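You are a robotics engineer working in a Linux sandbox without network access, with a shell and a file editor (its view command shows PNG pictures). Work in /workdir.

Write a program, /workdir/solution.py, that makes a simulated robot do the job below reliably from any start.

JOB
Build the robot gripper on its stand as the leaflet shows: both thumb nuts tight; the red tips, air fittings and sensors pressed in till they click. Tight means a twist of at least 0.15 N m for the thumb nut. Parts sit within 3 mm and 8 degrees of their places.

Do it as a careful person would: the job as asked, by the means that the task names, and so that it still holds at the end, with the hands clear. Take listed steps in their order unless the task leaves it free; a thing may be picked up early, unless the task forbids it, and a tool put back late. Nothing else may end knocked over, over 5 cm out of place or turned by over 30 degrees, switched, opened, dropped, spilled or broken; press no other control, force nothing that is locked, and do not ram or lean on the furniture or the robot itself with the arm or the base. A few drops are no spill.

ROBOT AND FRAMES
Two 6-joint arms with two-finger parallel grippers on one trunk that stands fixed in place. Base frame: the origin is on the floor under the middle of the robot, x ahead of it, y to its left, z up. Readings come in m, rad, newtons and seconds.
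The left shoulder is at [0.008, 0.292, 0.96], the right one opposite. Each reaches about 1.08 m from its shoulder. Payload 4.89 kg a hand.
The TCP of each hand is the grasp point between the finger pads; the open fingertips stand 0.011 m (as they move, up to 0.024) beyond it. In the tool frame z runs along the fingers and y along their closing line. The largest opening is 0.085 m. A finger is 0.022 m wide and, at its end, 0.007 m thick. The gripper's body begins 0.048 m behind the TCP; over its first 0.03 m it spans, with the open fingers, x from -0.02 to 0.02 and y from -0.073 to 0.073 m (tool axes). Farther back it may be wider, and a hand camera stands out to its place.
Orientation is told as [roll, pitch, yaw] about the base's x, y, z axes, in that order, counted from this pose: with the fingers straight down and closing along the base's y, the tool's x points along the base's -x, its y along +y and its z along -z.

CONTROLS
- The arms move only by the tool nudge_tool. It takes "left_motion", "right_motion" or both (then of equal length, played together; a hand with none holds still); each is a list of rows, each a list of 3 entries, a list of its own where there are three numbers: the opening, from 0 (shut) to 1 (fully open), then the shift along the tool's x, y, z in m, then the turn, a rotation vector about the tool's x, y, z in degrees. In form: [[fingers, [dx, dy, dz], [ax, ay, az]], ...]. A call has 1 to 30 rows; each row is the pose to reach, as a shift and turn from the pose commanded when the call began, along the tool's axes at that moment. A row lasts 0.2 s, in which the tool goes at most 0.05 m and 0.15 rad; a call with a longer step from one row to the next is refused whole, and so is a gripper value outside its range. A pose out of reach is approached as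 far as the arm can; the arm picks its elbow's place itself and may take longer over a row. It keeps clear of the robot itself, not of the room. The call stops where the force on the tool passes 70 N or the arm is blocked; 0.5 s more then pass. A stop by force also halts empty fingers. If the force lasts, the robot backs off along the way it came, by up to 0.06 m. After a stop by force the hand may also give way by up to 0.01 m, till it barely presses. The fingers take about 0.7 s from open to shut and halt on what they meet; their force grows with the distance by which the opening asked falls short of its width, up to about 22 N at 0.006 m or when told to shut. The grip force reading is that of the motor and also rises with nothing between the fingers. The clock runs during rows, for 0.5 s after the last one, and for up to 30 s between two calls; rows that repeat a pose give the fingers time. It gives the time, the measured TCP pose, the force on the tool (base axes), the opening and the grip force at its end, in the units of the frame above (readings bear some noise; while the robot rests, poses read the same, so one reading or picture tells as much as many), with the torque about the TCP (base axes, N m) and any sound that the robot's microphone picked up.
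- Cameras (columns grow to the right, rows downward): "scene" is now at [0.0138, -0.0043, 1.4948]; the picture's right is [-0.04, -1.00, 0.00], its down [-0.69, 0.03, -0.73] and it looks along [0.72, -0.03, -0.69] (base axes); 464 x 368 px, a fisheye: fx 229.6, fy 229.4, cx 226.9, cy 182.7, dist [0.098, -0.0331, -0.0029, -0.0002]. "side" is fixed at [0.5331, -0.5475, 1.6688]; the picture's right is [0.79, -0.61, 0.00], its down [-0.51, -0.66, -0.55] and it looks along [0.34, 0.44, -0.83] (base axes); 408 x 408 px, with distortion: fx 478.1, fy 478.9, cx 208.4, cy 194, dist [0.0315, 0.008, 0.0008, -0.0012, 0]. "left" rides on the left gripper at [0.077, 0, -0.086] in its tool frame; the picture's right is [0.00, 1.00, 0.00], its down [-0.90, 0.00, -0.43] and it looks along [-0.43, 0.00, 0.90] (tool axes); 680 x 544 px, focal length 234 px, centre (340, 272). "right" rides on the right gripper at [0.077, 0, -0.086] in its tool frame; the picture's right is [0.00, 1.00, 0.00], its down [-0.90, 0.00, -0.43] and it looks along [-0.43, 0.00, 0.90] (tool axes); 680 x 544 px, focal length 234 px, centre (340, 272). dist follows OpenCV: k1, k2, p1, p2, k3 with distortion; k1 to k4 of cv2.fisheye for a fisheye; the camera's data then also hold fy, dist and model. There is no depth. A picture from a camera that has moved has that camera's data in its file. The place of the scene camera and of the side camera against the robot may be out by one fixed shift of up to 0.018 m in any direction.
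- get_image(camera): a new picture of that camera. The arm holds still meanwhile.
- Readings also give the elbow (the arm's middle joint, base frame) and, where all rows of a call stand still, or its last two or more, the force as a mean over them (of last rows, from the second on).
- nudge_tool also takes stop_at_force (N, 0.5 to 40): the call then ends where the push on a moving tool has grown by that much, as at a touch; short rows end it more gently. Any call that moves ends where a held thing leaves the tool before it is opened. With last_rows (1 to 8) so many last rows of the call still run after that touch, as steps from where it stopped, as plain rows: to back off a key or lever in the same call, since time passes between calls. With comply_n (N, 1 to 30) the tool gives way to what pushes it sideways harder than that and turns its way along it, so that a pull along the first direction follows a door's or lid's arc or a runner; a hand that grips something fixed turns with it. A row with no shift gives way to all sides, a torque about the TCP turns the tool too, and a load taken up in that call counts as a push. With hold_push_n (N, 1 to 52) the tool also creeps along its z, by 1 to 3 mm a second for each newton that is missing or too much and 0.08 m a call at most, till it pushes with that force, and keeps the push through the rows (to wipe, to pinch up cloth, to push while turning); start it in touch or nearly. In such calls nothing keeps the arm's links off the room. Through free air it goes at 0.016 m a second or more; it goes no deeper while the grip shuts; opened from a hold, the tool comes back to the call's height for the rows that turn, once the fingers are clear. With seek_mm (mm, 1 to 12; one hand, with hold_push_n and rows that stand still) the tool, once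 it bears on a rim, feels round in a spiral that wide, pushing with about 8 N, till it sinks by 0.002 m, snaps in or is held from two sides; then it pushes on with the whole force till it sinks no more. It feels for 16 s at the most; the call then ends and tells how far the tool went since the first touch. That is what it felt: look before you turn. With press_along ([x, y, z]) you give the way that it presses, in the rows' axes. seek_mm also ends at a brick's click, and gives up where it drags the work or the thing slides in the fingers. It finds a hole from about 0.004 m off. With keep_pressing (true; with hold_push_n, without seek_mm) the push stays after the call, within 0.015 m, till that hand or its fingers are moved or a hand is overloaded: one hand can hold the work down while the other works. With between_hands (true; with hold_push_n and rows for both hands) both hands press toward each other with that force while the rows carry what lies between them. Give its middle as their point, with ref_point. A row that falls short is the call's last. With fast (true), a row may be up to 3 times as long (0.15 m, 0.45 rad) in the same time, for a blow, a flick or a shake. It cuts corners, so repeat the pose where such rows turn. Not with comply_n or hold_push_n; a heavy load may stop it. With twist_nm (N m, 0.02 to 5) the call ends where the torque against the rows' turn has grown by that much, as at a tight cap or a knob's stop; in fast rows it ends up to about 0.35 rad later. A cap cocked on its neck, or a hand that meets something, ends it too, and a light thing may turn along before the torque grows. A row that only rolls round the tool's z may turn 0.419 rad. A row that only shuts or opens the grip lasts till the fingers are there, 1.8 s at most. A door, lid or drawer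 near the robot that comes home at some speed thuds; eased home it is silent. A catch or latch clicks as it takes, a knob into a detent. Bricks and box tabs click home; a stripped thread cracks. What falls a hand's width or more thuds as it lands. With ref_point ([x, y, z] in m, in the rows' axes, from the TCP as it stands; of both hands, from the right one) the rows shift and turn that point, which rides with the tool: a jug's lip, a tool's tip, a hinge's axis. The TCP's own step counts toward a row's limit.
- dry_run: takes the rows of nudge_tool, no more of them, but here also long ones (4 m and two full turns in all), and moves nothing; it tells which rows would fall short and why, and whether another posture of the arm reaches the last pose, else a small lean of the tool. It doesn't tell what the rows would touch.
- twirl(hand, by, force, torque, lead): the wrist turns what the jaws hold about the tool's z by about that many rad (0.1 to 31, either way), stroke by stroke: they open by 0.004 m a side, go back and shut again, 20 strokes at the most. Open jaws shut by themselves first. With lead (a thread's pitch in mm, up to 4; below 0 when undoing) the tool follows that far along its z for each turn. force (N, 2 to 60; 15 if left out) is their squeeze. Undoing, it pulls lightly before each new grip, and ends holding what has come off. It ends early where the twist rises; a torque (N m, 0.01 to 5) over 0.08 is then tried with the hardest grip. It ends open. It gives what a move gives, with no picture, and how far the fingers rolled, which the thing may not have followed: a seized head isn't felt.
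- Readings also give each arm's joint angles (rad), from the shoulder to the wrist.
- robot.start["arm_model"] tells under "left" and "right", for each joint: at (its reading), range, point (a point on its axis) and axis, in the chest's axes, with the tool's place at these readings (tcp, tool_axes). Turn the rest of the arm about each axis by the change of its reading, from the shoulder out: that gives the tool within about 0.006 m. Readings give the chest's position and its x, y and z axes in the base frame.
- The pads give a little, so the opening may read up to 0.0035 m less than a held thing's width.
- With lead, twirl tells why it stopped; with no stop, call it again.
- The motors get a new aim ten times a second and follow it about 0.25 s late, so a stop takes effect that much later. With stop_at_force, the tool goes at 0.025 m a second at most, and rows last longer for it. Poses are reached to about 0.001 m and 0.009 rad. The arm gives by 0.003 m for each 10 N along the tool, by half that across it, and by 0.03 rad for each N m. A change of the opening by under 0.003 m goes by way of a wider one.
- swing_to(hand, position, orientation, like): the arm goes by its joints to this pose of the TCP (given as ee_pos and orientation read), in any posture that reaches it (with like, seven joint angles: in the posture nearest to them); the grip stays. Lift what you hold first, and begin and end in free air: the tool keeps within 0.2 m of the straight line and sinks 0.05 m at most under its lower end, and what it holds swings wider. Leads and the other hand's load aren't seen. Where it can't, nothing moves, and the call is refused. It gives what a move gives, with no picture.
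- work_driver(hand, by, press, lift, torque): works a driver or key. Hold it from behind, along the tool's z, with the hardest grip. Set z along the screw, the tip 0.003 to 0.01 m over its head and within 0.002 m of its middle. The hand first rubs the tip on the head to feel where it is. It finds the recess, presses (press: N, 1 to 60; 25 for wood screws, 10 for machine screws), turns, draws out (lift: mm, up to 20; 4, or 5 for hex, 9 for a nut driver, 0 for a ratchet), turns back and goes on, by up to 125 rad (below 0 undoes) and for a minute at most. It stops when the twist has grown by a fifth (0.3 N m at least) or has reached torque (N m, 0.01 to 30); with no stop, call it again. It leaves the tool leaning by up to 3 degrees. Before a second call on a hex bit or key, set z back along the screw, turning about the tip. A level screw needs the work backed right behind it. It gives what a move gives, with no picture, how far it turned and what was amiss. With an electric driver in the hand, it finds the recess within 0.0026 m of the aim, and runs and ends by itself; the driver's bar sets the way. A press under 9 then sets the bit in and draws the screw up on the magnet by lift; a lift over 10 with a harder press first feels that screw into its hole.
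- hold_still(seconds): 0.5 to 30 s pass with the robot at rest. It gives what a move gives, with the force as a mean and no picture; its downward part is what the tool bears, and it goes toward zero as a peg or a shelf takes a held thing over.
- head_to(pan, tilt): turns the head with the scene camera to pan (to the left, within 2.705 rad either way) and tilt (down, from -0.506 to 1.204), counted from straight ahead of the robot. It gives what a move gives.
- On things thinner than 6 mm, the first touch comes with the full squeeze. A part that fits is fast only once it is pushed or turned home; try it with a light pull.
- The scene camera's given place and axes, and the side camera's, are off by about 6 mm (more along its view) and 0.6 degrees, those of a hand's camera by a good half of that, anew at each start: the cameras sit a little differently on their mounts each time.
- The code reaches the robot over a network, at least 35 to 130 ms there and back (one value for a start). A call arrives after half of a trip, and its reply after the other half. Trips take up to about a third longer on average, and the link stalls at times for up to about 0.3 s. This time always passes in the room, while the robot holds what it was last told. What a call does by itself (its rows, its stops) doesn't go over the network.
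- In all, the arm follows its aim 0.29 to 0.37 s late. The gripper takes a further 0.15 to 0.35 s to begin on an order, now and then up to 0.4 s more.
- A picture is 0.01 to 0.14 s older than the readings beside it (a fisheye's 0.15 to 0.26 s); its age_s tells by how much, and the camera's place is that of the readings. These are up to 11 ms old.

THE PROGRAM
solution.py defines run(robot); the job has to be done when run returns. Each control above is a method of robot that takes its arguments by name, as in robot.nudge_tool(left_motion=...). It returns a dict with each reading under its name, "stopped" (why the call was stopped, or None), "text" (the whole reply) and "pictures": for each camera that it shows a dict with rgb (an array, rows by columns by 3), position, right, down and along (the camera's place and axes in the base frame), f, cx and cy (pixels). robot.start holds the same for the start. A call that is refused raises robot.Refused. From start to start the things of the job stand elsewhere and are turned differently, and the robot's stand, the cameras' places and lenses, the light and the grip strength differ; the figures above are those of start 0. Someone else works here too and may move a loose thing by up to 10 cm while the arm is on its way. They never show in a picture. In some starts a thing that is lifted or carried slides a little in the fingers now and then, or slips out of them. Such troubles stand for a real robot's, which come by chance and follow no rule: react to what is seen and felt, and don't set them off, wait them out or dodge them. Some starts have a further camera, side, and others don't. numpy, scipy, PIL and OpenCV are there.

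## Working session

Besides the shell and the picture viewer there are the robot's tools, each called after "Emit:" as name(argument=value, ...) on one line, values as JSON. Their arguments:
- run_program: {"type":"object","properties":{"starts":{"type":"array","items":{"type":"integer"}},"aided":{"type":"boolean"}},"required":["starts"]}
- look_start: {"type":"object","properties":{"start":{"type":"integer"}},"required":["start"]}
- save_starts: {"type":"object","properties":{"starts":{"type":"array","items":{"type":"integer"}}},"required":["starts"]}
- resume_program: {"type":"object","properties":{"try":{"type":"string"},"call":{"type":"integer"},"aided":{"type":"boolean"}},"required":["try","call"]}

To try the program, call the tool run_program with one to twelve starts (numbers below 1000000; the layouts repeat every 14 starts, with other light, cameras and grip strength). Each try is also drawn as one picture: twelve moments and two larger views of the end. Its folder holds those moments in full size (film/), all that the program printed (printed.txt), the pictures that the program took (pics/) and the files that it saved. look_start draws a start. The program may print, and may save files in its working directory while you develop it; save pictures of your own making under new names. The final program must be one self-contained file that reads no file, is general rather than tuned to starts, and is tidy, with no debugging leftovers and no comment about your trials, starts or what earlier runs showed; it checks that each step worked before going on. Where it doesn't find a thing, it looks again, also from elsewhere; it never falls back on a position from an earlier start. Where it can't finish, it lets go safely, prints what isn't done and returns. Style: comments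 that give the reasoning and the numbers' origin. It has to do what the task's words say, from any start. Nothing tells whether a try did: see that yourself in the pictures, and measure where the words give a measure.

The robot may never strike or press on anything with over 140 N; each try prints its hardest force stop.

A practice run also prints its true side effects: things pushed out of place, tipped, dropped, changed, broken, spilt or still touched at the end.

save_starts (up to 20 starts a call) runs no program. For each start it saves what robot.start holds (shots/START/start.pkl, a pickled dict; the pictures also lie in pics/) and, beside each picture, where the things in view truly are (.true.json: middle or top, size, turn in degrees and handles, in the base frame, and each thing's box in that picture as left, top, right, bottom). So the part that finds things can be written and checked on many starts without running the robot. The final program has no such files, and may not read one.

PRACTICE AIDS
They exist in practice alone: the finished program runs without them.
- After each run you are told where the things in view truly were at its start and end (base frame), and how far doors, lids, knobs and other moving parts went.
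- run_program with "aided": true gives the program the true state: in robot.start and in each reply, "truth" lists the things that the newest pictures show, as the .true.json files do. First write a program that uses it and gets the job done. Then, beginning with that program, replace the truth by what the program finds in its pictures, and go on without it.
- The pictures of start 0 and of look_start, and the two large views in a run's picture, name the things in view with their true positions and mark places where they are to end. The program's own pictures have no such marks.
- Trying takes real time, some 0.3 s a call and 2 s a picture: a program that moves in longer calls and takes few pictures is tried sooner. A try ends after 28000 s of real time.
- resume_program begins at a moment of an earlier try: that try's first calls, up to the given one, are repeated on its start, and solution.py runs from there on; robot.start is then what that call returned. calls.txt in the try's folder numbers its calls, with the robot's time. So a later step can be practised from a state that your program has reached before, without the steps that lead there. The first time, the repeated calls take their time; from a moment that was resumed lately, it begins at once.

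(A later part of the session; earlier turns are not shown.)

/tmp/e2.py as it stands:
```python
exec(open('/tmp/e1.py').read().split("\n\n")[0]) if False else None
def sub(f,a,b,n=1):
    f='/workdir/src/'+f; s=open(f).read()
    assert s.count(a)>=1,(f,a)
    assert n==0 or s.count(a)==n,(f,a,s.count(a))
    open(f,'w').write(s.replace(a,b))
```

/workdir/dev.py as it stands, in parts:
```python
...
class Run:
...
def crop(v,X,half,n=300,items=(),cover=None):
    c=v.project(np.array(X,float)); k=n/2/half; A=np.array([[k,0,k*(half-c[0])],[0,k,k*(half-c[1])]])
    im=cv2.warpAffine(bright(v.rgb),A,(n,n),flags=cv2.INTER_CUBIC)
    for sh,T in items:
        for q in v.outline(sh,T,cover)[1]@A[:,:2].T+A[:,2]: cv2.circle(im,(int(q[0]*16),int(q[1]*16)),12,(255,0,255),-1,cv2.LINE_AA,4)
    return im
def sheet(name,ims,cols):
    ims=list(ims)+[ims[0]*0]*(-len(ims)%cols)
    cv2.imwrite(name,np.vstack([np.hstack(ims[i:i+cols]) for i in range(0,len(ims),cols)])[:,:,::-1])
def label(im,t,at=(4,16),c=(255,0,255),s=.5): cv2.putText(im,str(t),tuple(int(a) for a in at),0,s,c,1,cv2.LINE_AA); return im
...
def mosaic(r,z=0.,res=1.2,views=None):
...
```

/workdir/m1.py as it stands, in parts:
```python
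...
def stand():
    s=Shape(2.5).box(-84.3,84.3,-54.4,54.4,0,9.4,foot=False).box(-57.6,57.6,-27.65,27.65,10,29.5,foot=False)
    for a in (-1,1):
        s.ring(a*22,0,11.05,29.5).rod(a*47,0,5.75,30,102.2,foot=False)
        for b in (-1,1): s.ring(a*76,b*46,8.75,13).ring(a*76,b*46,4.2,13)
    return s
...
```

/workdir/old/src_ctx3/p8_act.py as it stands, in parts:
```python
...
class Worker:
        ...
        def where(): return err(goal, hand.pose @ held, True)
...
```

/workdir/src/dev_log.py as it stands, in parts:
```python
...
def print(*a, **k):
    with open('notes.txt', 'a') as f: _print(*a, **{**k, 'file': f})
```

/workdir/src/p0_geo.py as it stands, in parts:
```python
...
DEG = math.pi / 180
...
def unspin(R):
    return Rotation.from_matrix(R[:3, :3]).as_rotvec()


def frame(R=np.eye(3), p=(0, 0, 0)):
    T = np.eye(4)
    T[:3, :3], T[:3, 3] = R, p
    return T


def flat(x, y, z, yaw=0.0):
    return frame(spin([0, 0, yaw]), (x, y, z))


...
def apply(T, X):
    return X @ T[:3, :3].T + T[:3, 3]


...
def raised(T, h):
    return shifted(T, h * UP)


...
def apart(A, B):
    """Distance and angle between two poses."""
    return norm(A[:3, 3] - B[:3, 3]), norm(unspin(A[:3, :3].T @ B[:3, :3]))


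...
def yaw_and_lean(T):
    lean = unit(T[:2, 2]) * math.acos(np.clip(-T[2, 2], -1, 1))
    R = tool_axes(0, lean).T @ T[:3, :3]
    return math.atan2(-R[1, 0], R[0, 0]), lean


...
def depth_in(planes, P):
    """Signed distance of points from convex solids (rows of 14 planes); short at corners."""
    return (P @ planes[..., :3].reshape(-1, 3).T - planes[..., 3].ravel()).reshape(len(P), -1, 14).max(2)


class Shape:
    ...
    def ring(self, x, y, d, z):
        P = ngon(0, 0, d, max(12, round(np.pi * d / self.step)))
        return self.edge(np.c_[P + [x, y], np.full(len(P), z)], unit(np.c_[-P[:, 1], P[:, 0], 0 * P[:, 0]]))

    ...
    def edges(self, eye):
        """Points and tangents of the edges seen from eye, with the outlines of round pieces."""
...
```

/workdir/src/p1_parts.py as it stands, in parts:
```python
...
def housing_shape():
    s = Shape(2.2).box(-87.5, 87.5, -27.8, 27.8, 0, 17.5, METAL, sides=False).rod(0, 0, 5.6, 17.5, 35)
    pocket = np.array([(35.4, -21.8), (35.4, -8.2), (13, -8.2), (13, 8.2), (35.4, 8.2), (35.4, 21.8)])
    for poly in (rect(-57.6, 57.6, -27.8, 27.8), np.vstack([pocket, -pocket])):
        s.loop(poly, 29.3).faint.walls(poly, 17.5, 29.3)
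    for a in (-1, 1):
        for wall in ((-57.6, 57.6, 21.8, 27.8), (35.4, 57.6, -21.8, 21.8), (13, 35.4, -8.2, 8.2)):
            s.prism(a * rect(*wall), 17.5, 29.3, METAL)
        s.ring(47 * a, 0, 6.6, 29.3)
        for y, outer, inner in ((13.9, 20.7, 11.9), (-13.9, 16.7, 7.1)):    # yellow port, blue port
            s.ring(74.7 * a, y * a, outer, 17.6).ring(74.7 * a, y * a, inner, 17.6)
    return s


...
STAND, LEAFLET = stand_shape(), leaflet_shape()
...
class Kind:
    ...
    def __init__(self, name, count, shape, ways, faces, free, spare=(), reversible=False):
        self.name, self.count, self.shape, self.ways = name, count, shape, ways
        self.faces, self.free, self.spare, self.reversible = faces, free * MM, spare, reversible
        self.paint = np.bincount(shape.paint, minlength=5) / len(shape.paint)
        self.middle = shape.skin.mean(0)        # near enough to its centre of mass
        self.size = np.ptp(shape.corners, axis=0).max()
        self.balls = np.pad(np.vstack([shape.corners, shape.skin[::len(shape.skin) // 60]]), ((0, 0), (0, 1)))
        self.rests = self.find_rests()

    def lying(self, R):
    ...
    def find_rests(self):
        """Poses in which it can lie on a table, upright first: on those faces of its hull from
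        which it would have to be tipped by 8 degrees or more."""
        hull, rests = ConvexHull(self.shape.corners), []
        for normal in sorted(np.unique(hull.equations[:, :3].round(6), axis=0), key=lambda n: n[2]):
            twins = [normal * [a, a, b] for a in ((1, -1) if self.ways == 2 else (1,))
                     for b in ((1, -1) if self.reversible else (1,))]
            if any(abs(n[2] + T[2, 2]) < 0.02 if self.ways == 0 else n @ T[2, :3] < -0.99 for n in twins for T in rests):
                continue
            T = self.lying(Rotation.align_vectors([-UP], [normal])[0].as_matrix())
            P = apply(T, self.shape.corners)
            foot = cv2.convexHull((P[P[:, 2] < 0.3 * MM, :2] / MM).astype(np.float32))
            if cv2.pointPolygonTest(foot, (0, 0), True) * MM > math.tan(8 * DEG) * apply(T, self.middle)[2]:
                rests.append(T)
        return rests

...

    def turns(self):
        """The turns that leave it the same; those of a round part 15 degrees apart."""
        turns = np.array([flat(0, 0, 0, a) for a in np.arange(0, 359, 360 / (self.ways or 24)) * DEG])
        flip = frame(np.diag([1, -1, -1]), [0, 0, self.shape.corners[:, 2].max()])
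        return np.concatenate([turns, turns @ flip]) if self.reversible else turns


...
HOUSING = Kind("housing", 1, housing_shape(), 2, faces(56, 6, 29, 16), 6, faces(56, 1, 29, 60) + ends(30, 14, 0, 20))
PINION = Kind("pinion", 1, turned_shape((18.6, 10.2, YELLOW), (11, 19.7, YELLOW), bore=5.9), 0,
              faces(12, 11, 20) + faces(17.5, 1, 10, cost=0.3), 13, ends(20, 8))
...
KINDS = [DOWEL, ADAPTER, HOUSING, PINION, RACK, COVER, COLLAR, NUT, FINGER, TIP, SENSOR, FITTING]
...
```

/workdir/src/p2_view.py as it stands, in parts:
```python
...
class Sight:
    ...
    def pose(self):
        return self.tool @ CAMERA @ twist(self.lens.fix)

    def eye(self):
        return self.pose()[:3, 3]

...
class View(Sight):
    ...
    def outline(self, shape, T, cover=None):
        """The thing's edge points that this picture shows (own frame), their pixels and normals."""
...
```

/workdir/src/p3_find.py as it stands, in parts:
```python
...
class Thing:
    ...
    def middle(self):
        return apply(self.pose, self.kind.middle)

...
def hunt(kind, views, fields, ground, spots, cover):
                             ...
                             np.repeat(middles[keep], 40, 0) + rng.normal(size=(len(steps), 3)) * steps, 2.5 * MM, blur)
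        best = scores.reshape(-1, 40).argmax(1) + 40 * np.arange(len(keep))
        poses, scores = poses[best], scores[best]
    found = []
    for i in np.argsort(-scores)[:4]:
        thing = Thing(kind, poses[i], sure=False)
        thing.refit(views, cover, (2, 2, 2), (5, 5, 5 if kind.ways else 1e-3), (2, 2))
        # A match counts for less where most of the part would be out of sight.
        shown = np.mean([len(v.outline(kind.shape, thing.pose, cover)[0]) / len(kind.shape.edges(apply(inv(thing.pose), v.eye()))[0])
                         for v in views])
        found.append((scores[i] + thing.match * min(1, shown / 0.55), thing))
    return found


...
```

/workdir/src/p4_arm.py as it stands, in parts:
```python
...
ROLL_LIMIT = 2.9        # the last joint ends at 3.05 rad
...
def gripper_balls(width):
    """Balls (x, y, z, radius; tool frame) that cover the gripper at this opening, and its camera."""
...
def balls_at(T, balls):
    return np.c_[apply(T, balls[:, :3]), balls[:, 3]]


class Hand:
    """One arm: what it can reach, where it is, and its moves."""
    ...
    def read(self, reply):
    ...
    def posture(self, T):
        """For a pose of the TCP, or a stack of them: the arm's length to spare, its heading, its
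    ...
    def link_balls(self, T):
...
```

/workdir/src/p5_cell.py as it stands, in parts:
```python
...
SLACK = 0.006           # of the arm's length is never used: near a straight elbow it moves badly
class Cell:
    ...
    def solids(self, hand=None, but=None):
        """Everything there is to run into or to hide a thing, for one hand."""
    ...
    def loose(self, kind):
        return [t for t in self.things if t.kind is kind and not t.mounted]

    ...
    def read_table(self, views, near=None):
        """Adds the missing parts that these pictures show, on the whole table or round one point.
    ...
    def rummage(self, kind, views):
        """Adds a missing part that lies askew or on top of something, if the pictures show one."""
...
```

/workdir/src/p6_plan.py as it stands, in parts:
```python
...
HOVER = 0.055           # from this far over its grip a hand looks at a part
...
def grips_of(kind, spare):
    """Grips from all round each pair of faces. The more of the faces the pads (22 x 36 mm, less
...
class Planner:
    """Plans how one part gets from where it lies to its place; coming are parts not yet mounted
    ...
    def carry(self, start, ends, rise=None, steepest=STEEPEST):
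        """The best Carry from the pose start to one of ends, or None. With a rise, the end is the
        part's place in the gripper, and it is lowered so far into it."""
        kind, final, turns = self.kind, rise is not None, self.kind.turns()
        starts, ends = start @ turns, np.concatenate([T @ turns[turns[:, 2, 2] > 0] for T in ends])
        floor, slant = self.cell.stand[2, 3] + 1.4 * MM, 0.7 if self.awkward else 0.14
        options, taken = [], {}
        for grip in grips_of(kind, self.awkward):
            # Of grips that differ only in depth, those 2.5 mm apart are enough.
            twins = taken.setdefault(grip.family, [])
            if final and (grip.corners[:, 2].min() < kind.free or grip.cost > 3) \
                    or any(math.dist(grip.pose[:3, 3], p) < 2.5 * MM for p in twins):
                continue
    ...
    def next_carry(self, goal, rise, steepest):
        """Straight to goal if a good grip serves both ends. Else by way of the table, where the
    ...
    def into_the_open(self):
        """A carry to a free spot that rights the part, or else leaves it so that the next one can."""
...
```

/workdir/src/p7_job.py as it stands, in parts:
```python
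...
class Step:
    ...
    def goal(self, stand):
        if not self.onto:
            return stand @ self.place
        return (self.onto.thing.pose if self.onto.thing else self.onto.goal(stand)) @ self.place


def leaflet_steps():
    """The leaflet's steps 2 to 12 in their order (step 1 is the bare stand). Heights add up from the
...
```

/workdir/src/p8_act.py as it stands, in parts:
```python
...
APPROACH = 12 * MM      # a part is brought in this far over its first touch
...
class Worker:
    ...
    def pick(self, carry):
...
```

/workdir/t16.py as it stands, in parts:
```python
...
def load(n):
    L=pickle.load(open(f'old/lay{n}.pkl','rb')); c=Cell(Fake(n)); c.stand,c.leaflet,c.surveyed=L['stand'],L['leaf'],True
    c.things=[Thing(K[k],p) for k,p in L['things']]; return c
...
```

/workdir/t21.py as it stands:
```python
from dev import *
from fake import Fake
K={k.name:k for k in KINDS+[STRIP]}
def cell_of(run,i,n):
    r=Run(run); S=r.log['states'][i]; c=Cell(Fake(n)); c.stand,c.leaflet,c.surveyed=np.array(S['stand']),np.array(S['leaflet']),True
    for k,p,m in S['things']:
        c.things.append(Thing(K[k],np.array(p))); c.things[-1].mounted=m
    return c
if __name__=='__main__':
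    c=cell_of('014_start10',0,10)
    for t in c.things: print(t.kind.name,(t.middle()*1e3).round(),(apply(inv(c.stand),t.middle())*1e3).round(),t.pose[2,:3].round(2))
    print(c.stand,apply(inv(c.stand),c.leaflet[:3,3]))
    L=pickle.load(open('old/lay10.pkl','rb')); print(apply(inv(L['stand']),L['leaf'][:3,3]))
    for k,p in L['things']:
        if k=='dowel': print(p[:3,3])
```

View /workdir/v/a.png

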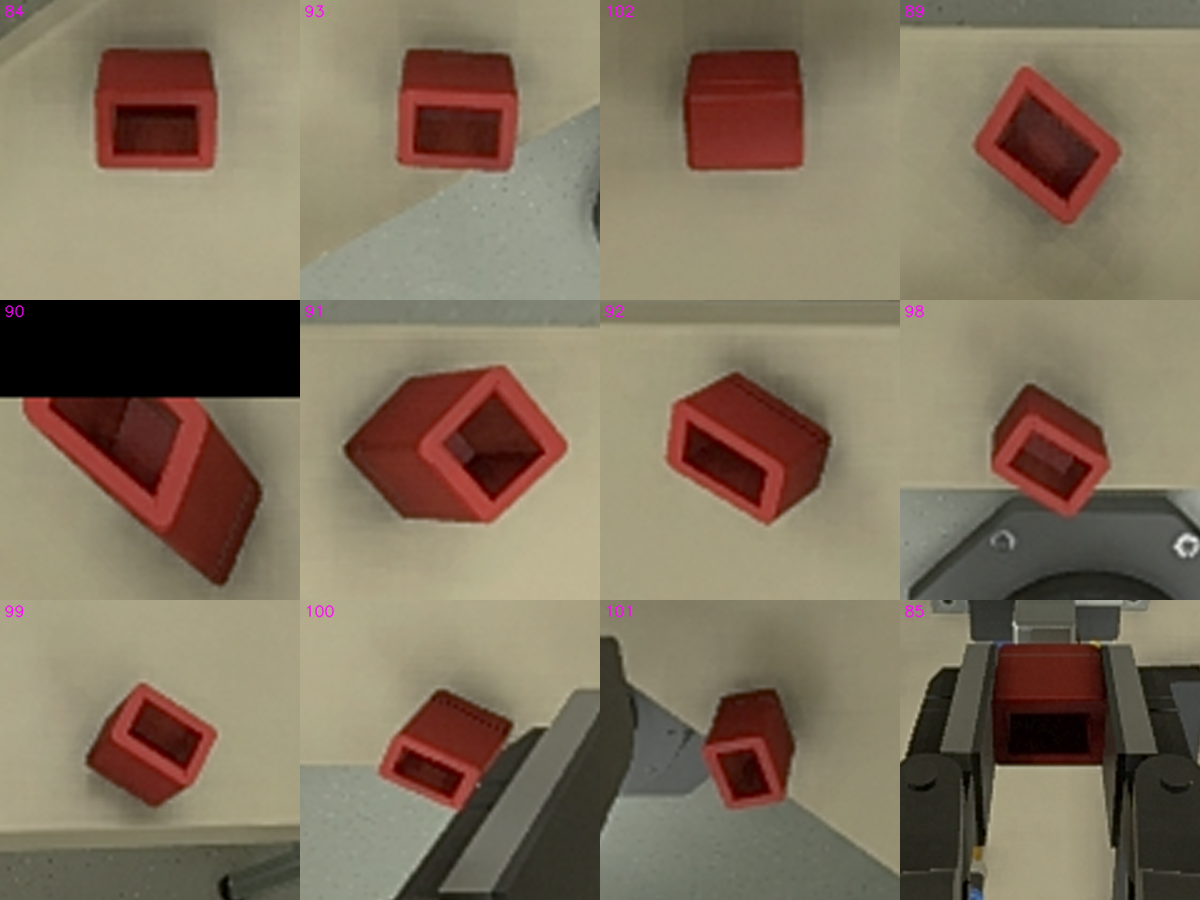

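```bash
cd /workdir && grep -vE "^\s|near|enter|hold|shut" runs/020_start23/notes.txt | cut -c1-200 | head -40; cat > t42.py <<'EOF'
from dev import *
r=Run('020_start23'); print(len(r), r.stand[:3,3], apply(inv(r.stand),r.log['leaflet'][:3,3]))
n=len(r)
ims=[label(crop(r[i],(.987,.131,.76),150,400,[(HOUSING.shape,flat(.987,.131,.74,-90*DEG))]),i) for i in range(n-20,n-14)]
sheet('v/a.png',ims,3)
EOF
python3 t42.py
```

```text
[52] missing [] cpu 62.01
[52] #### step 0 t 105.6 cpu 65.24
[52] == dowel left True 0.78 (0.0, -0.05, 0.0) 17.52
[54] hover 24 0.64 [0.39 0.02 0.  ] 0.0
[67] push 8 False  [ 0.9  0.1 -0.2  0.   0.   0.1] [-3.   0.8  9.3] 
[71] after 26 0.54 [0.31 0.25 0.13] [-0.09  0.16 -0.  ]
[71] #### step 1 t 168.6 cpu 70.14
[71] == dowel left True 0.52 (0.0, 0.0, 0.0) 17.4
[73] hover 27 0.59 [ 0.25 -0.14  0.  ] 0.0
[88] push 8 False  [ 0.7 -0.2 -2.3  0.  -0.4  0.3] [ 2.1 -0.4  6.8] 
[92] after 29 0.7 [-0.    0.27  0.  ] [-0.04 -0.   -0.  ]
[92] #### step 2 t 203.5 cpu 73.77
[92] == adapter plate left True 0.39 (0.0, -0.05, 0.0) 2.13
[95] hover 30 0.79 [ 0.24 -0.26  0.  ] 0.19
[109] push 8 False  [-0.2 -0.  -0.1 -0.1 -0.   0.3] [-0.5  0.3  7.1] 
[113] after 32 0.78 [-0.3  -0.5   0.24] [0.06 0.4  0.18]
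[113] #### step 3 t 248.4 cpu 76.67
[113] == housing left True 1.12 (0.0, -0.26, 0.0) 6.44
[115] hover 33 0.73 [-0.08  0.54  0.  ] 0.18
[124] TROUBLE the housing slipped out of the fingers [904.3 112.2 885.3]
[138] in place? 0.17 [ 0.  0. 40.  0.  0.  0.]
Traceback (most recent call last):
<run_path>.Trouble: the housing slipped out of the fingers

During handling of the above exception, another exception occurred:

Traceback (most recent call last):
ZeroDivisionError: division by zero

54 [0.905 0.11  0.74 ] [-0.001  0.124  0.   ]
```

View /workdir/v/a.png

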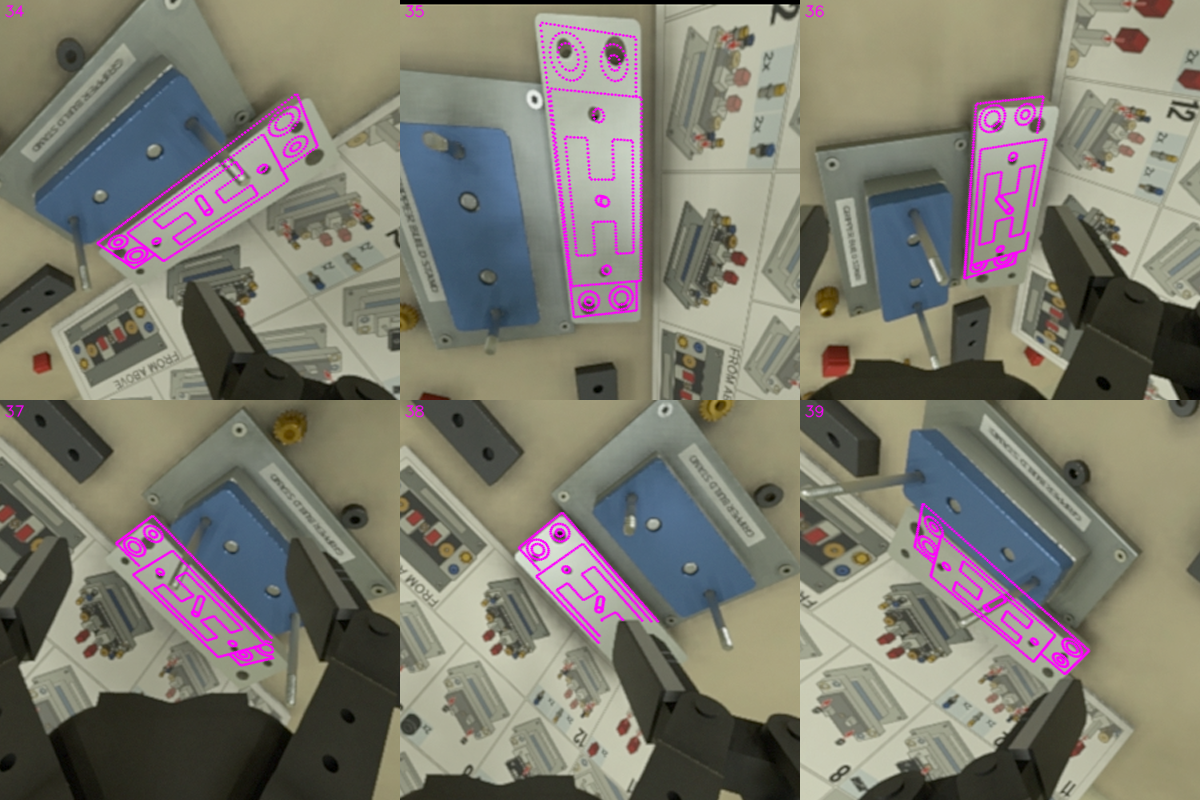

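```bash
cd /workdir && cat > t43.py <<'EOF'
from t21 import *
import dev
c=cell_of('020_start24',4,10); steps=leaflet_steps()
print([h.shoulder for h in c.hands], c.stand[:3,3], apply(inv(c.stand),c.leaflet[:3,3]), unspin(inv(c.stand)@c.leaflet))
t=c.loose(PINION)[0]; print(t.middle(), apply(inv(c.stand),t.middle()))
L=pickle.load(open('old/lay10.pkl','rb')); print([ (k,p[:3,3]) for k,p in L['things'] if k=='pinion'], apply(inv(L['stand']),L['leaf'][:3,3]))
s=steps[4]
for name in ('new','old'):
    if name=='old':
        def slack(self,T):
            spare,_,roll,_=self.posture(T); return np.where((np.abs(roll)<ROLL_LIMIT)&(spare<0.53),spare,-1.0)
        Hand.slack=slack
    for k in (Planner(c,t).next_carry(s.goal(c.stand),s.rise+APPROACH,s.steepest),Planner(c,t,awkward=True).into_the_open()):
        if k:
            h=k.hand; T=k.pick.tool; sp,hd,roll,_=h.posture(T)
            print(name,k.final,k.cost,h.side,yaw_and_lean(T),sp,hd,roll,'swing',math.degrees(math.asin(h.outward*(T[1,2]*np.cos(hd)-T[0,2]*np.sin(hd)))))
        else: print(name,None)
r=Run('020_start24'); r.stand=c.stand
cv2.imwrite('v/a.png',mosaic(r,views=[r[i] for i in range(2,24)])[:,:,::-1])
EOF
python3 t43.py
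```

```text
[array([ 0.06, -0.42,  0.96]), array([0.06, 0.42, 0.96])] [0.788 0.075 0.74 ] [0.049 0.115 0.   ] [0.    0.    0.038]
[1.051 0.097 0.748] [-0.201  0.171  0.008]
[('pinion', array([1.051, 0.096, 0.74 ]))] [0.047 0.115 0.   ]
new None
new None
old None
old None
```

View /workdir/v/a.png

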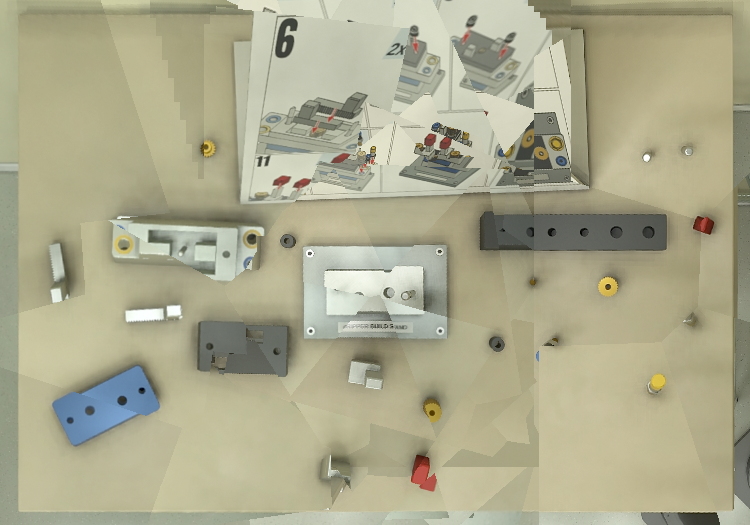

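```bash
cd /workdir && cat > t43.py <<'EOF'
from t21 import *
import dev
r=Run('020_start24'); print([h['shoulder'] for h in r.log['states'][4]['hands']])
c=cell_of('020_start24',4,10); steps=leaflet_steps()
t=c.loose(PINION)[0]
h=c.hands[1]; S=c.solids(h,t); names=['table','wall']+['stand']*len(STAND.planes)+['leaflet']+['x']*400
out=[]
for g in grips_of(PINION,True):
    for T in t.pose@PINION.turns()@g.pose:
        lean=math.acos(min(1,-T[2,2]))
        if lean>70*DEG: continue
        sl=h.slack(T)
        if sl<0: continue
        B=balls_at(T,gripper_balls(g.width+.005)); d=(depth_in(S,B[:,:3])-B[:,3:]).min(0); L=h.link_balls(T); e=(depth_in(S,L[:,:3])-L[:,3:]).min(0)
        out.append((min(d[1:].min(),e.min()-.009,sl-SLACK,d[0]),g.family,round(g.cost,2),round(lean/DEG),round(yaw_and_lean(T)[0]/DEG),'slack',round(float(sl)*1e3),round(float(h.slack(raised(T,HOVER)))*1e3),'grip',round(d[1:].min()*1e3),names[1+d[1:].argmin()],round(d[0]*1e3),'link',round(e.min()*1e3),names[e.argmin()]))
out.sort(key=lambda o:-o[0])
seen=set()
for o in out:
    if (o[3],o[4]) in seen: continue
    seen.add((o[3],o[4])); print(round(o[0]*1e3,1),*o[1:])
    if len(seen)>10: break
EOF
python3 t43.py; python3 t16.py 10 | head -1
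```

```text
[[0.0601, -0.42019999999999996, 0.96], [0.0601, 0.4198, 0.96]]
1.6 (0, np.float64(1.0471975511965976), -4) 0.39 60 120 slack 8 15 grip 9 leaflet 2 link 13 x
0.1 (0, np.float64(1.0471975511965976), 7.5) 0.5 60 135 slack 29 37 grip 1 leaflet 12 link 9 x
-1.5 (0, np.float64(-0.7853981633974483), 7.5) 0.78 45 -60 slack 4 7 grip 7 leaflet 2 link 55 x
-1.5 (0, np.float64(0.7853981633974483), -7.5) 0.78 45 120 slack 4 7 grip 7 leaflet 2 link 55 x
-2.1 (0, np.float64(-0.7853981633974483), 7.5) 0.78 45 -45 slack 28 32 grip -2 leaflet 2 link 29 x
-2.1 (0, np.float64(0.7853981633974483), -7.5) 0.78 45 135 slack 28 32 grip -2 leaflet 2 link 29 x
-9.7 (0, np.float64(0.7853981633974483), -7.5) 0.78 45 150 slack 41 46 grip -10 leaflet 2 link 9 x
-9.7 (0, np.float64(-0.7853981633974483), 7.5) 0.78 45 -30 slack 41 46 grip -10 leaflet 2 link 9 x
-14.3 (0, np.float64(-0.5235987755982988), 7.5) 0.58 30 -30 slack 8 8 grip -14 leaflet 6 link 44 stand
-14.3 (0, np.float64(0.5235987755982988), -7.5) 0.58 30 150 slack 8 8 grip -14 leaflet 6 link 44 stand
-17.2 (0, np.float64(-1.0471975511965976), -7.5) 0.5 60 -60 slack 5 12 grip 9 leaflet -17 link 22 x
Still running in the background as job /tmp/bash_jobs.1000/5114b8e18425 (pid 9534).
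```

```bash
cd /workdir && kill -- -$(cat /tmp/bash_jobs.1000/5114b8e18425/pid); cat t16.py; cat t38.py; cat src/dev_drop.py; cat t37.py
```

```text
from dev import *
from fake import Fake
K={k.name:k for k in KINDS+[STRIP]}
def load(n):
    L=pickle.load(open(f'old/lay{n}.pkl','rb')); c=Cell(Fake(n)); c.stand,c.leaflet,c.surveyed=L['stand'],L['leaf'],True
    c.things=[Thing(K[k],p) for k,p in L['things']]; return c
PROF=[]
class W(Worker):
    def attempt(s,k,step=None):
        th=k.thing; c=s.cell; h=k.hand; t=time.time()
        s.out+=f'{th.kind.name[:4]}:{k.hand.side[0]}{k.cost:.1f}/{k.grip.family[0]},{k.grip.family[1]/DEG:.0f},{k.grip.family[2]:.0f},z{k.grip.corners[:,2].min()*1e3:.0f}'+(' ' if k.final else '> ')
        try:
            th.pose=k.start; above,h.opening=s.hover(h,k.pick); c.travel(h,above); h.opening=k.grip.width; h.go(k.pick.tool); h.load,h.hold=th,inv(k.grip.pose); h.opening-=.01; h.robot.pad=.01
            h.go(raised(h.aim,LIFT)); goal=raised(k.place.tool,step.rise+APPROACH if k.final else LIFT); way=c.route(h,goal); PROF.append((th.kind.name,[round((apply(T@h.hold,th.kind.shape.corners)[:,2].min()-.74)*1e3) for T in way])); h.follow(way); h.go(k.place.tool); h.load=None; h.robot.pad=0; h.opening=k.place.opening; h.go(raised(h.pose,.04))
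        except Trouble as e: s.out+=f'[{e}] '; h.load=None; h.robot.pad=0
        th.pose=k.end
        if k.final: th.pose=step.goal(c.stand); th.mounted=True; step.thing=th
if __name__=='__main__':
  for n in map(int,sys.argv[1:]):
    c=load(n); t0=time.time(); w=W(c,leaflet_steps()); w.out=''
    for h in c.hands: h.opening=FULL; h.go(c.home(h))
    w.clear_stand(); w.out+=f'({time.time()-t0:.0f}s) '
    for st in w.steps:
        try: w.mount(st)
        except Trouble as e: w.out+='FAIL '+str(e)+' '
    print(n,round(time.time()-t0),w.out,flush=True)
    if len(sys.argv)==2:
        for p in PROF: print(*p)
from t21 import *
c=cell_of('018_start1',10,1)
class W(Worker): pass
for k in KINDS:
  if len(sys.argv)>2 and k.name not in sys.argv[2:]: continue
  for ri,rest in enumerate(k.rests[1:]):
        st=[s for s in leaflet_steps() if s.kind is k][0]; w=Worker(c,[st])
        c.things=[]; t=Thing(k,flat(.76,-.08,c.stand[2,3],float(sys.argv[1]))@rest); c.things.append(t); out=[]; t0=time.time()
        for _ in range(6):
            cr=next(filter(None,w.carries(st,[t])),None)
            if not cr: out.append('NONE'); break
            out.append(f"{cr.cost:.1f}/{cr.grip.family[0]}{np.round(cr.end[2,:3],1)}")
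            if cr.final: break
            # let it fall
            R=cr.end[:3,:3]
            for _ in range(400):
                Rs=[R]+[spin(.02*np.array([math.cos(a),math.sin(a),0]))@R for a in np.arange(16)*math.pi/8]
                R=min(Rs,key=lambda R:apply(k.lying(R),k.middle)[2])
            best=max(((T@u) for T in k.rests for u in k.turns()),key=lambda T:T[2,:3]@R[2])
            ya=max(np.arange(0,360,2)*DEG,key=lambda a:np.trace((spin(a*UP)@best[:3,:3]).T@R))
            t.pose=flat(*apply(cr.end,k.middle)[:2],c.stand[2,3],ya)@best
        print(k.name,np.round(rest[2,:3],2),' '.join(out),round(time.time()-t0,1),flush=True)
def run(robot):
    robot = Counted(robot)
    rng = np.random.default_rng(int(robot.start['right_ee_pos'][0] * 1e4))
    try:
        cell, steps = Cell(robot), leaflet_steps()
        cell.survey()
        worker = Worker(cell, steps)
        key = (round(cell.stand[0, 3], 2), round(cell.stand[1, 3], 2))
        note('stand', key, 'missing', [k.name for k in cell.missing()])
        snapshot(cell, steps, -1)
        upto, drops = PLANS[int(np.argmin([norm(np.array(p) - cell.stand[:2, 3]) for p in PLACES]))]
        if upto: worker.clear_stand()
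        for i in range(upto):
            note('#### step', i)
            worker.mount(steps[i])
        LOG['drops'] = []
        for n, (name, where) in enumerate(drops):
            kind = ALLK[name]
            try:
                carry = next((c for t in cell.loose(kind) for c in itertools.islice(Planner(cell, t).ferries(kind.rests[:1]), 1)), None)
                if not carry: continue
                worker.pick(carry); hand = carry.hand; thing = carry.thing
                if where == 'part':
                    others = [t for t in cell.things if not t.mounted and t is not thing and t.kind.size < 0.07 and norm((t.middle() - hand.shoulder)[:2]) < 0.82]
                    at = others[rng.integers(len(others))].middle() + rng.normal(0, 0.012, 3)
                else:
                    at = apply(cell.stand, np.array([*where, 0]) * MM)
                T = shifted(hand.aim, (at - thing.middle()) * [1, 1, 0])
                T = frame(T[:3, :3], np.r_[T[:2, 3], 0.8])
                S = np.concatenate([cell.solids(hand)] + [t.kind.shape.solids_at(raised(t.pose, 0.015)) for t in cell.things if t.mounted])
                while hand.clearance(T, S, hand.balls()) < 0.025 or T[2, 3] < 0.87: T = raised(T, 0.005)
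                while hand.slack(T) < 0.01: T = frame(tool_axes(yaw_and_lean(T)[0], yaw_and_lean(T)[1] + 0.05 * cell.outward(hand, at)), T[:3, 3])
                cell.travel(hand, T)
                near = thing.middle(); hand.load = None
                hand.set_opening(FULL); hand.go(raised(hand.pose, 0.01))
                cell.lose(thing, near); cell.surveyed = False
                P = cell.table_points(0.02).reshape(-1, 3); P = P[norm((P - near)[:, :2], axis=1) < 0.13]
                P = onto(cell.solids()[2:], P) + 5 * MM * UP
                first = len(LOG['views'])
                cell.look_at(cell.nearer_hand(near), P, 6, 0.2)
                snapshot(cell, steps, 100 + n)
                LOG['drops'].append(dict(n=n, kind=name, near=near, views=(first, len(LOG['views'])), truth=robot.hold_still(seconds=0.5).get('truth'), truth2=robot.get_image(camera=hand.side).get('truth')))
                LOG['views'].append(dict(LOG['views'][-1]))
                note('dropped', name, near / MM)
                cell.surveyed = True
            except Trouble as e:
                note('TROUBLE', name, str(e))
                for h in cell.hands:
                    h.load = None; h.go(raised(h.pose, 0.05))
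        _print('DONE')
    except Exception:
        print(traceback.format_exc()); _print("EXC", traceback.format_exc()[-200:])
        snapshot(cell, steps, 99)
    dump()
import sys
_print = print
def print(*a, **k):
    with open('notes.txt', 'a') as f: _print(*a, **{**k, 'file': f})
PLACES = [(0.855, -0.04), (0.855, 0.01), (0.855, 0.11), (0.718, 0.145)]
PLANS = [(0, [('dowel', (0, 5)), ('dowel', (25, -38)), ('rack', (-20, -30)), ('finger', (68, -25)), ('collar', (-30, 40)), ('pinion', (-70, 0)), ('thumb nut', (30, 38)), ('adapter plate', 'part'), ('cover plate', (30, 0)), ('housing', (-80, -70))]),
         (4, [('pinion', (12, 5)), ('rack', (-5, -12)), ('rack', (-50, -45)), ('collar', (-40, 15)), ('collar', (30, -42)), ('finger', 'part'), ('thumb nut', (72, 0)), ('cover plate', (10, 10))]),
         (12, [('finger', (15, 0)), ('finger', (-40, -42)), ('red tip', (-10, 0)), ('red tip', (72, 10)), ('sensor', (-72, 10)), ('sensor', (30, -42)), ('air fitting', (40, 42)), ('air fitting', (0, 20))]),
         (12, [('sensor', (0, 0)), ('air fitting', (-72, 10)), ('red tip', (20, -42)), ('finger', (-30, 15)), ('finger', (72, 0)), ('red tip', 'part'), ('sensor', 'part'), ('air fitting', (-30, -42))])]
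from t21 import *
import dev
c=cell_of('018_start1',10,1); r=Run('018_start1')
V=[r[i] for i in range(69,75)]
for t in c.loose(NUT): c.things.remove(t)
table, blinds = c.open_points(0.02) - 5 * MM * UP, c.blinds()
def col(V):
  for view in V: view.read_colours(table[~hidden(blinds, table, view.eye()) & (norm(table - view.eye(), axis=1) < 0.45)])
col(V)
cover=c.solids()[2:]
p=np.array([.829,-.101,c.stand[2,3]])
near=best_views(V,p,cover,4); print([v.n for v in near])
t=identify(p,[NUT],near,cover); print(sorted(dev.DBG,reverse=True)); print(t.match,t.pose[:3,2])
for a in (0,180):
    m=t.middle(); u=Thing(NUT,flat(*m,a*DEG)@inv(flat(*m))@t.pose); settle(u,near,cover); print(a,u.match,u.pose[:3,2],[round(settle(Thing(NUT,u.pose),[v],cover).match,2) for v in near+[r[77]]], paint_evidence(NUT.shape,u.pose[None],near))
for n,xy in ((81,(.7176,-.1113)),(111,(.7373,.071)),(68,(.8516,-.0571))):
    print(n,[round(settle(Thing(NUT,flat(*xy,c.stand[2,3])@T),[r[n]],cover).match,2) for T in (NUT.rests[0],NUT.rests[2])])
```

```bash
cd /workdir && cat > /tmp/x.py <<'EOF'
exec(open('/tmp/e2.py').read())
sub('p1_parts.py','''    def turns(self):
        """The turns that leave it the same; those of a round part 15 degrees apart."""
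        turns = np.array([flat(0, 0, 0, a) for a in np.arange(0, 359, 360 / (self.ways or 24)) * DEG])
        flip = frame(np.diag([1, -1, -1]), [0, 0, self.shape.corners[:, 2].max()])
        return np.concatenate([turns, turns @ flip]) if self.reversible else turns
''','''    def turns(self, step=15):
        """The turns that leave it the same; those of a round part step degrees apart."""
        turns = np.array([flat(0, 0, 0, a * DEG) for a in range(0, 360, 360 // self.ways if self.ways else step)])
        return np.concatenate([turns, turns @ self.flip]) if self.reversible else turns
''')
sub('p1_parts.py','''        self.rests = self.find_rests()
''','''        self.flip = frame(np.diag([1, -1, -1]), [0, 0, shape.corners[:, 2].max()])
        self.rests = self.find_rests()
''')
sub('p6_plan.py','starts, ends = start @ turns, np.concatenate([T @ turns[turns[:, 2, 2] > 0] for T in ends])',
 '''starts = start @ kind.turns(3 if self.awkward else 15)
        ends = np.concatenate([T @ turns[turns[:, 2, 2] > 0] for T in ends])''')
sub('p1_parts.py','''        s.ring(47 * a, 0, 6.6, 29.3)
''','''        s.ring(47 * a, 0, 6.6, 29.3).ring(47 * a, 0, 6.6, 0)
''')
sub('p1_parts.py','''.ring(74.7 * a, y * a, inner, 17.6)
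    return s
''','''.ring(74.7 * a, y * a, inner, 17.6).ring(74.7 * a, y * a, inner, 0)
    return s.ring(0, 0, 5.6, 0)
''')
sub('p3_find.py','''        shown = np.mean([len(v.outline(kind.shape, thing.pose, cover)[0]) / len(kind.shape.edges(apply(inv(thing.pose), v.eye()))[0])
                         for v in views])
''','''        shown = np.mean([len(v.outline(kind.shape, thing.pose, cover)[0])
                         / (1 + len(kind.shape.edges(apply(inv(thing.pose), v.eye()))[0])) for v in views])
''')
EOF
python3 /tmp/x.py; cat > t43.py <<'EOF'
from t21 import *
c=cell_of('020_start24',4,10); t=c.loose(PINION)[0]; t0=time.time()
k=Planner(c,t,awkward=True).into_the_open(); print(time.time()-t0)
if k:
    h=k.hand; T=k.pick.tool; print(k.cost,k.grip.family,k.pick.opening,h.side,yaw_and_lean(T),h.slack(T))
print([(T[2,:3].round(2)) for T in HOUSING.rests])
r=Run('020_start23'); c=cell_of('020_start23',3,9)
for t in c.loose(HOUSING): c.things.remove(t)
V=[r[i] for i in range(34,40)]
c.read_table(V,np.array([.904,.112,.88])); print([(t.kind.name,t.middle(),t.pose[2,:3],t.match) for t in c.loose(HOUSING)])
t0=time.time()
import dev; dev.note=print
if not c.loose(HOUSING): c.rummage(HOUSING,V)
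print(time.time()-t0,[(t.kind.name,t.middle(),t.pose[2,:3],t.match) for t in c.loose(HOUSING)])
T=c.loose(HOUSING)[0].pose if c.loose(HOUSING) else flat(.987,.131,.74,-90*DEG)@HOUSING.rests[-1]
sheet('v/a.png',[label(crop(v,(.987,.131,.76),150,400,[(HOUSING.shape,T)]),v.n) for v in V],3)
EOF
python3 t43.py
```

```text
1.7172718048095703
2.597537374206291 (0, np.float64(-0.7853981633974483), 4) 0.026000000000000002 left (-0.9948376736368849, array([ 0.428, -0.659])) 0.008396991314722047
[array([0., 0., 1.]), array([0., 1., 0.])]
[]
31.297409534454346 []
```

View /workdir/v/a.png

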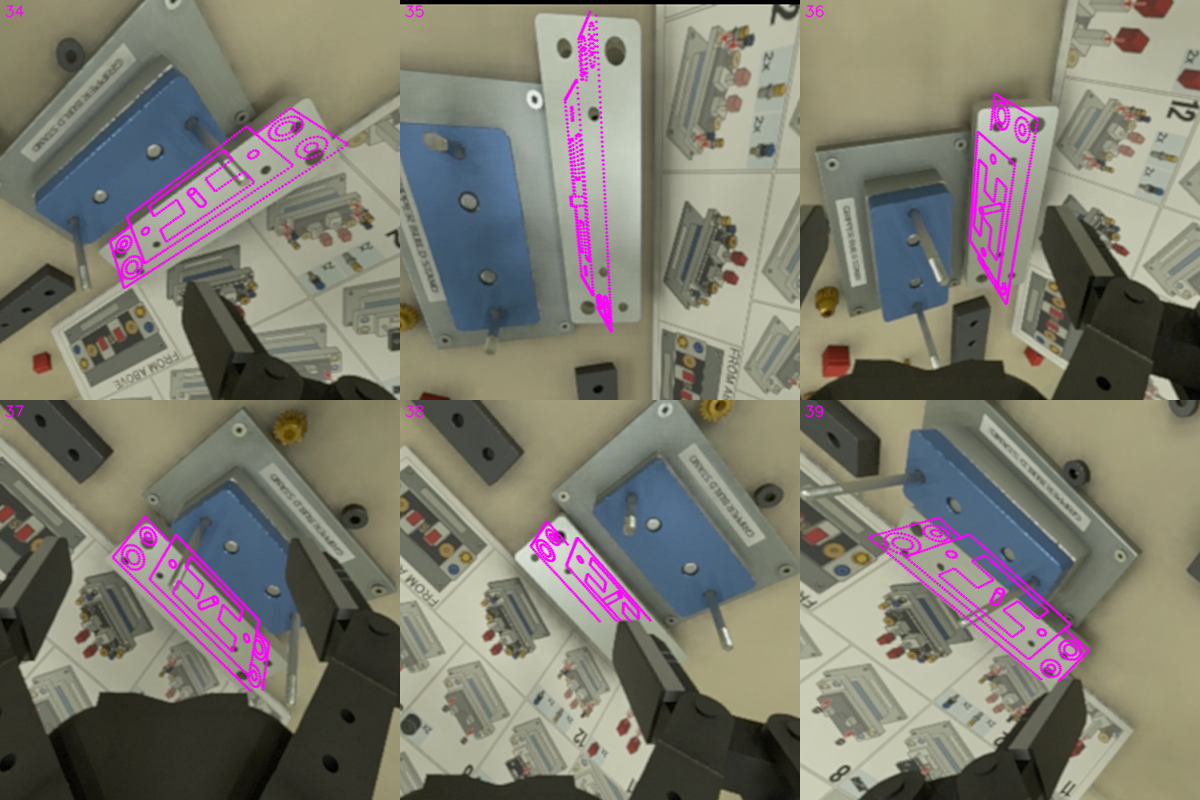

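```bash
cd /workdir && cat > /tmp/x.py <<'EOF'
exec(open('/tmp/e2.py').read())
sub('p1_parts.py','    return s.ring(0, 0, 5.6, 0)\n','    return s\n')
sub('p1_parts.py','by 8 degrees or more','by 6 degrees or more')
sub('p1_parts.py','math.tan(8 * DEG)','math.tan(6 * DEG)')
EOF
python3 - <<'EOF'
from dev import *
for k in KINDS: print(k.name,[T[2,:3].round(2).tolist() for T in k.rests])
EOF
python3 /tmp/x.py; python3 - <<'EOF'
from dev import *
print()
for k in KINDS: print(k.name,[T[2,:3].round(2).tolist() for T in k.rests])
EOF
python3 t43.py
```

```text
dowel [[0.0, 0.0, 1.0], [0.97, 0.26, 0.0]]
adapter plate [[0.0, 0.0, 1.0], [0.0, 1.0, 0.0]]
housing [[0.0, 0.0, 1.0], [0.0, 1.0, 0.0]]
pinion [[0.0, 0.0, 1.0], [0.97, 0.26, 0.0], [-0.0, 0.0, -1.0]]
rack [[0.0, 0.0, 1.0], [0.0, 1.0, 0.0], [-0.0, -1.0, 0.0], [-0.98, 0.0, -0.2], [0.45, 0.0, -0.89]]
cover plate [[0.0, 0.0, 1.0], [-0.0, 0.0, -1.0]]
collar [[0.0, 0.0, 1.0], [0.97, 0.26, 0.0]]
thumb nut [[0.0, 0.0, 1.0], [0.97, 0.26, 0.0], [-0.0, 0.0, -1.0]]
finger [[0.0, 0.0, 1.0], [0.0, 1.0, 0.0], [0.99, 0.0, -0.17], [-0.99, 0.0, -0.17], [-0.0, -0.92, -0.39]]
red tip [[0.0, 0.0, 1.0], [1.0, 0.0, 0.0], [0.0, 1.0, 0.0], [-0.0, 0.0, -1.0]]
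sensor [[0.0, 0.0, 1.0], [0.96, 0.26, -0.06], [-0.0, 0.0, -1.0]]
air fitting [[0.0, 0.0, 1.0], [0.97, 0.26, 0.01], [-0.0, 0.0, -1.0]]

dowel [[0.0, 0.0, 1.0], [0.97, 0.26, 0.0]]
adapter plate [[0.0, 0.0, 1.0], [1.0, 0.0, 0.0], [0.0, 1.0, 0.0]]
housing [[0.0, 0.0, 1.0], [0.0, 1.0, 0.0], [0.0, 0.22, -0.97], [-0.0, 0.0, -1.0]]
pinion [[0.0, 0.0, 1.0], [0.97, 0.26, 0.0], [0.9, 0.24, -0.36], [-0.0, 0.0, -1.0]]
rack [[0.0, 0.0, 1.0], [0.0, 1.0, 0.0], [-0.0, -1.0, 0.0], [-0.98, 0.0, -0.2], [0.45, 0.0, -0.89]]
cover plate [[0.0, 0.0, 1.0], [0.0, 1.0, 0.0], [-0.0, 0.0, -1.0]]
collar [[0.0, 0.0, 1.0], [0.97, 0.26, 0.0]]
thumb nut [[0.0, 0.0, 1.0], [0.84, 0.23, 0.49], [0.97, 0.26, 0.0], [-0.0, 0.0, -1.0]]
finger [[0.0, 0.0, 1.0], [0.0, 1.0, 0.0], [0.99, 0.0, -0.17], [-0.99, 0.0, -0.17], [-0.0, -0.92, -0.39]]
red tip [[0.0, 0.0, 1.0], [1.0, 0.0, 0.0], [0.0, 1.0, 0.0], [-0.0, 0.0, -1.0]]
sensor [[0.0, 0.0, 1.0], [0.96, 0.26, -0.06], [-0.0, 0.0, -1.0]]
air fitting [[0.0, 0.0, 1.0], [0.97, 0.26, 0.01], [-0.0, 0.0, -1.0]]
1.5847930908203125
2.597537374206291 (0, np.float64(-0.7853981633974483), 4) 0.026000000000000002 left (-0.9948376736368849, array([ 0.428, -0.659])) 0.008396991314722047
[array([0., 0., 1.]), array([0., 1., 0.]), array([ 0.  ,  0.22, -0.97]), array([-0.,  0., -1.])]
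[('housing', array([0.984, 0.131, 0.762]), array([-0.,  0., -1.]), np.float64(0.46909953275338884))]
8.344650268554688e-06 [('housing', array([0.984, 0.131, 0.762]), array([-0.,  0., -1.]), np.float64(0.46909953275338884))]
```

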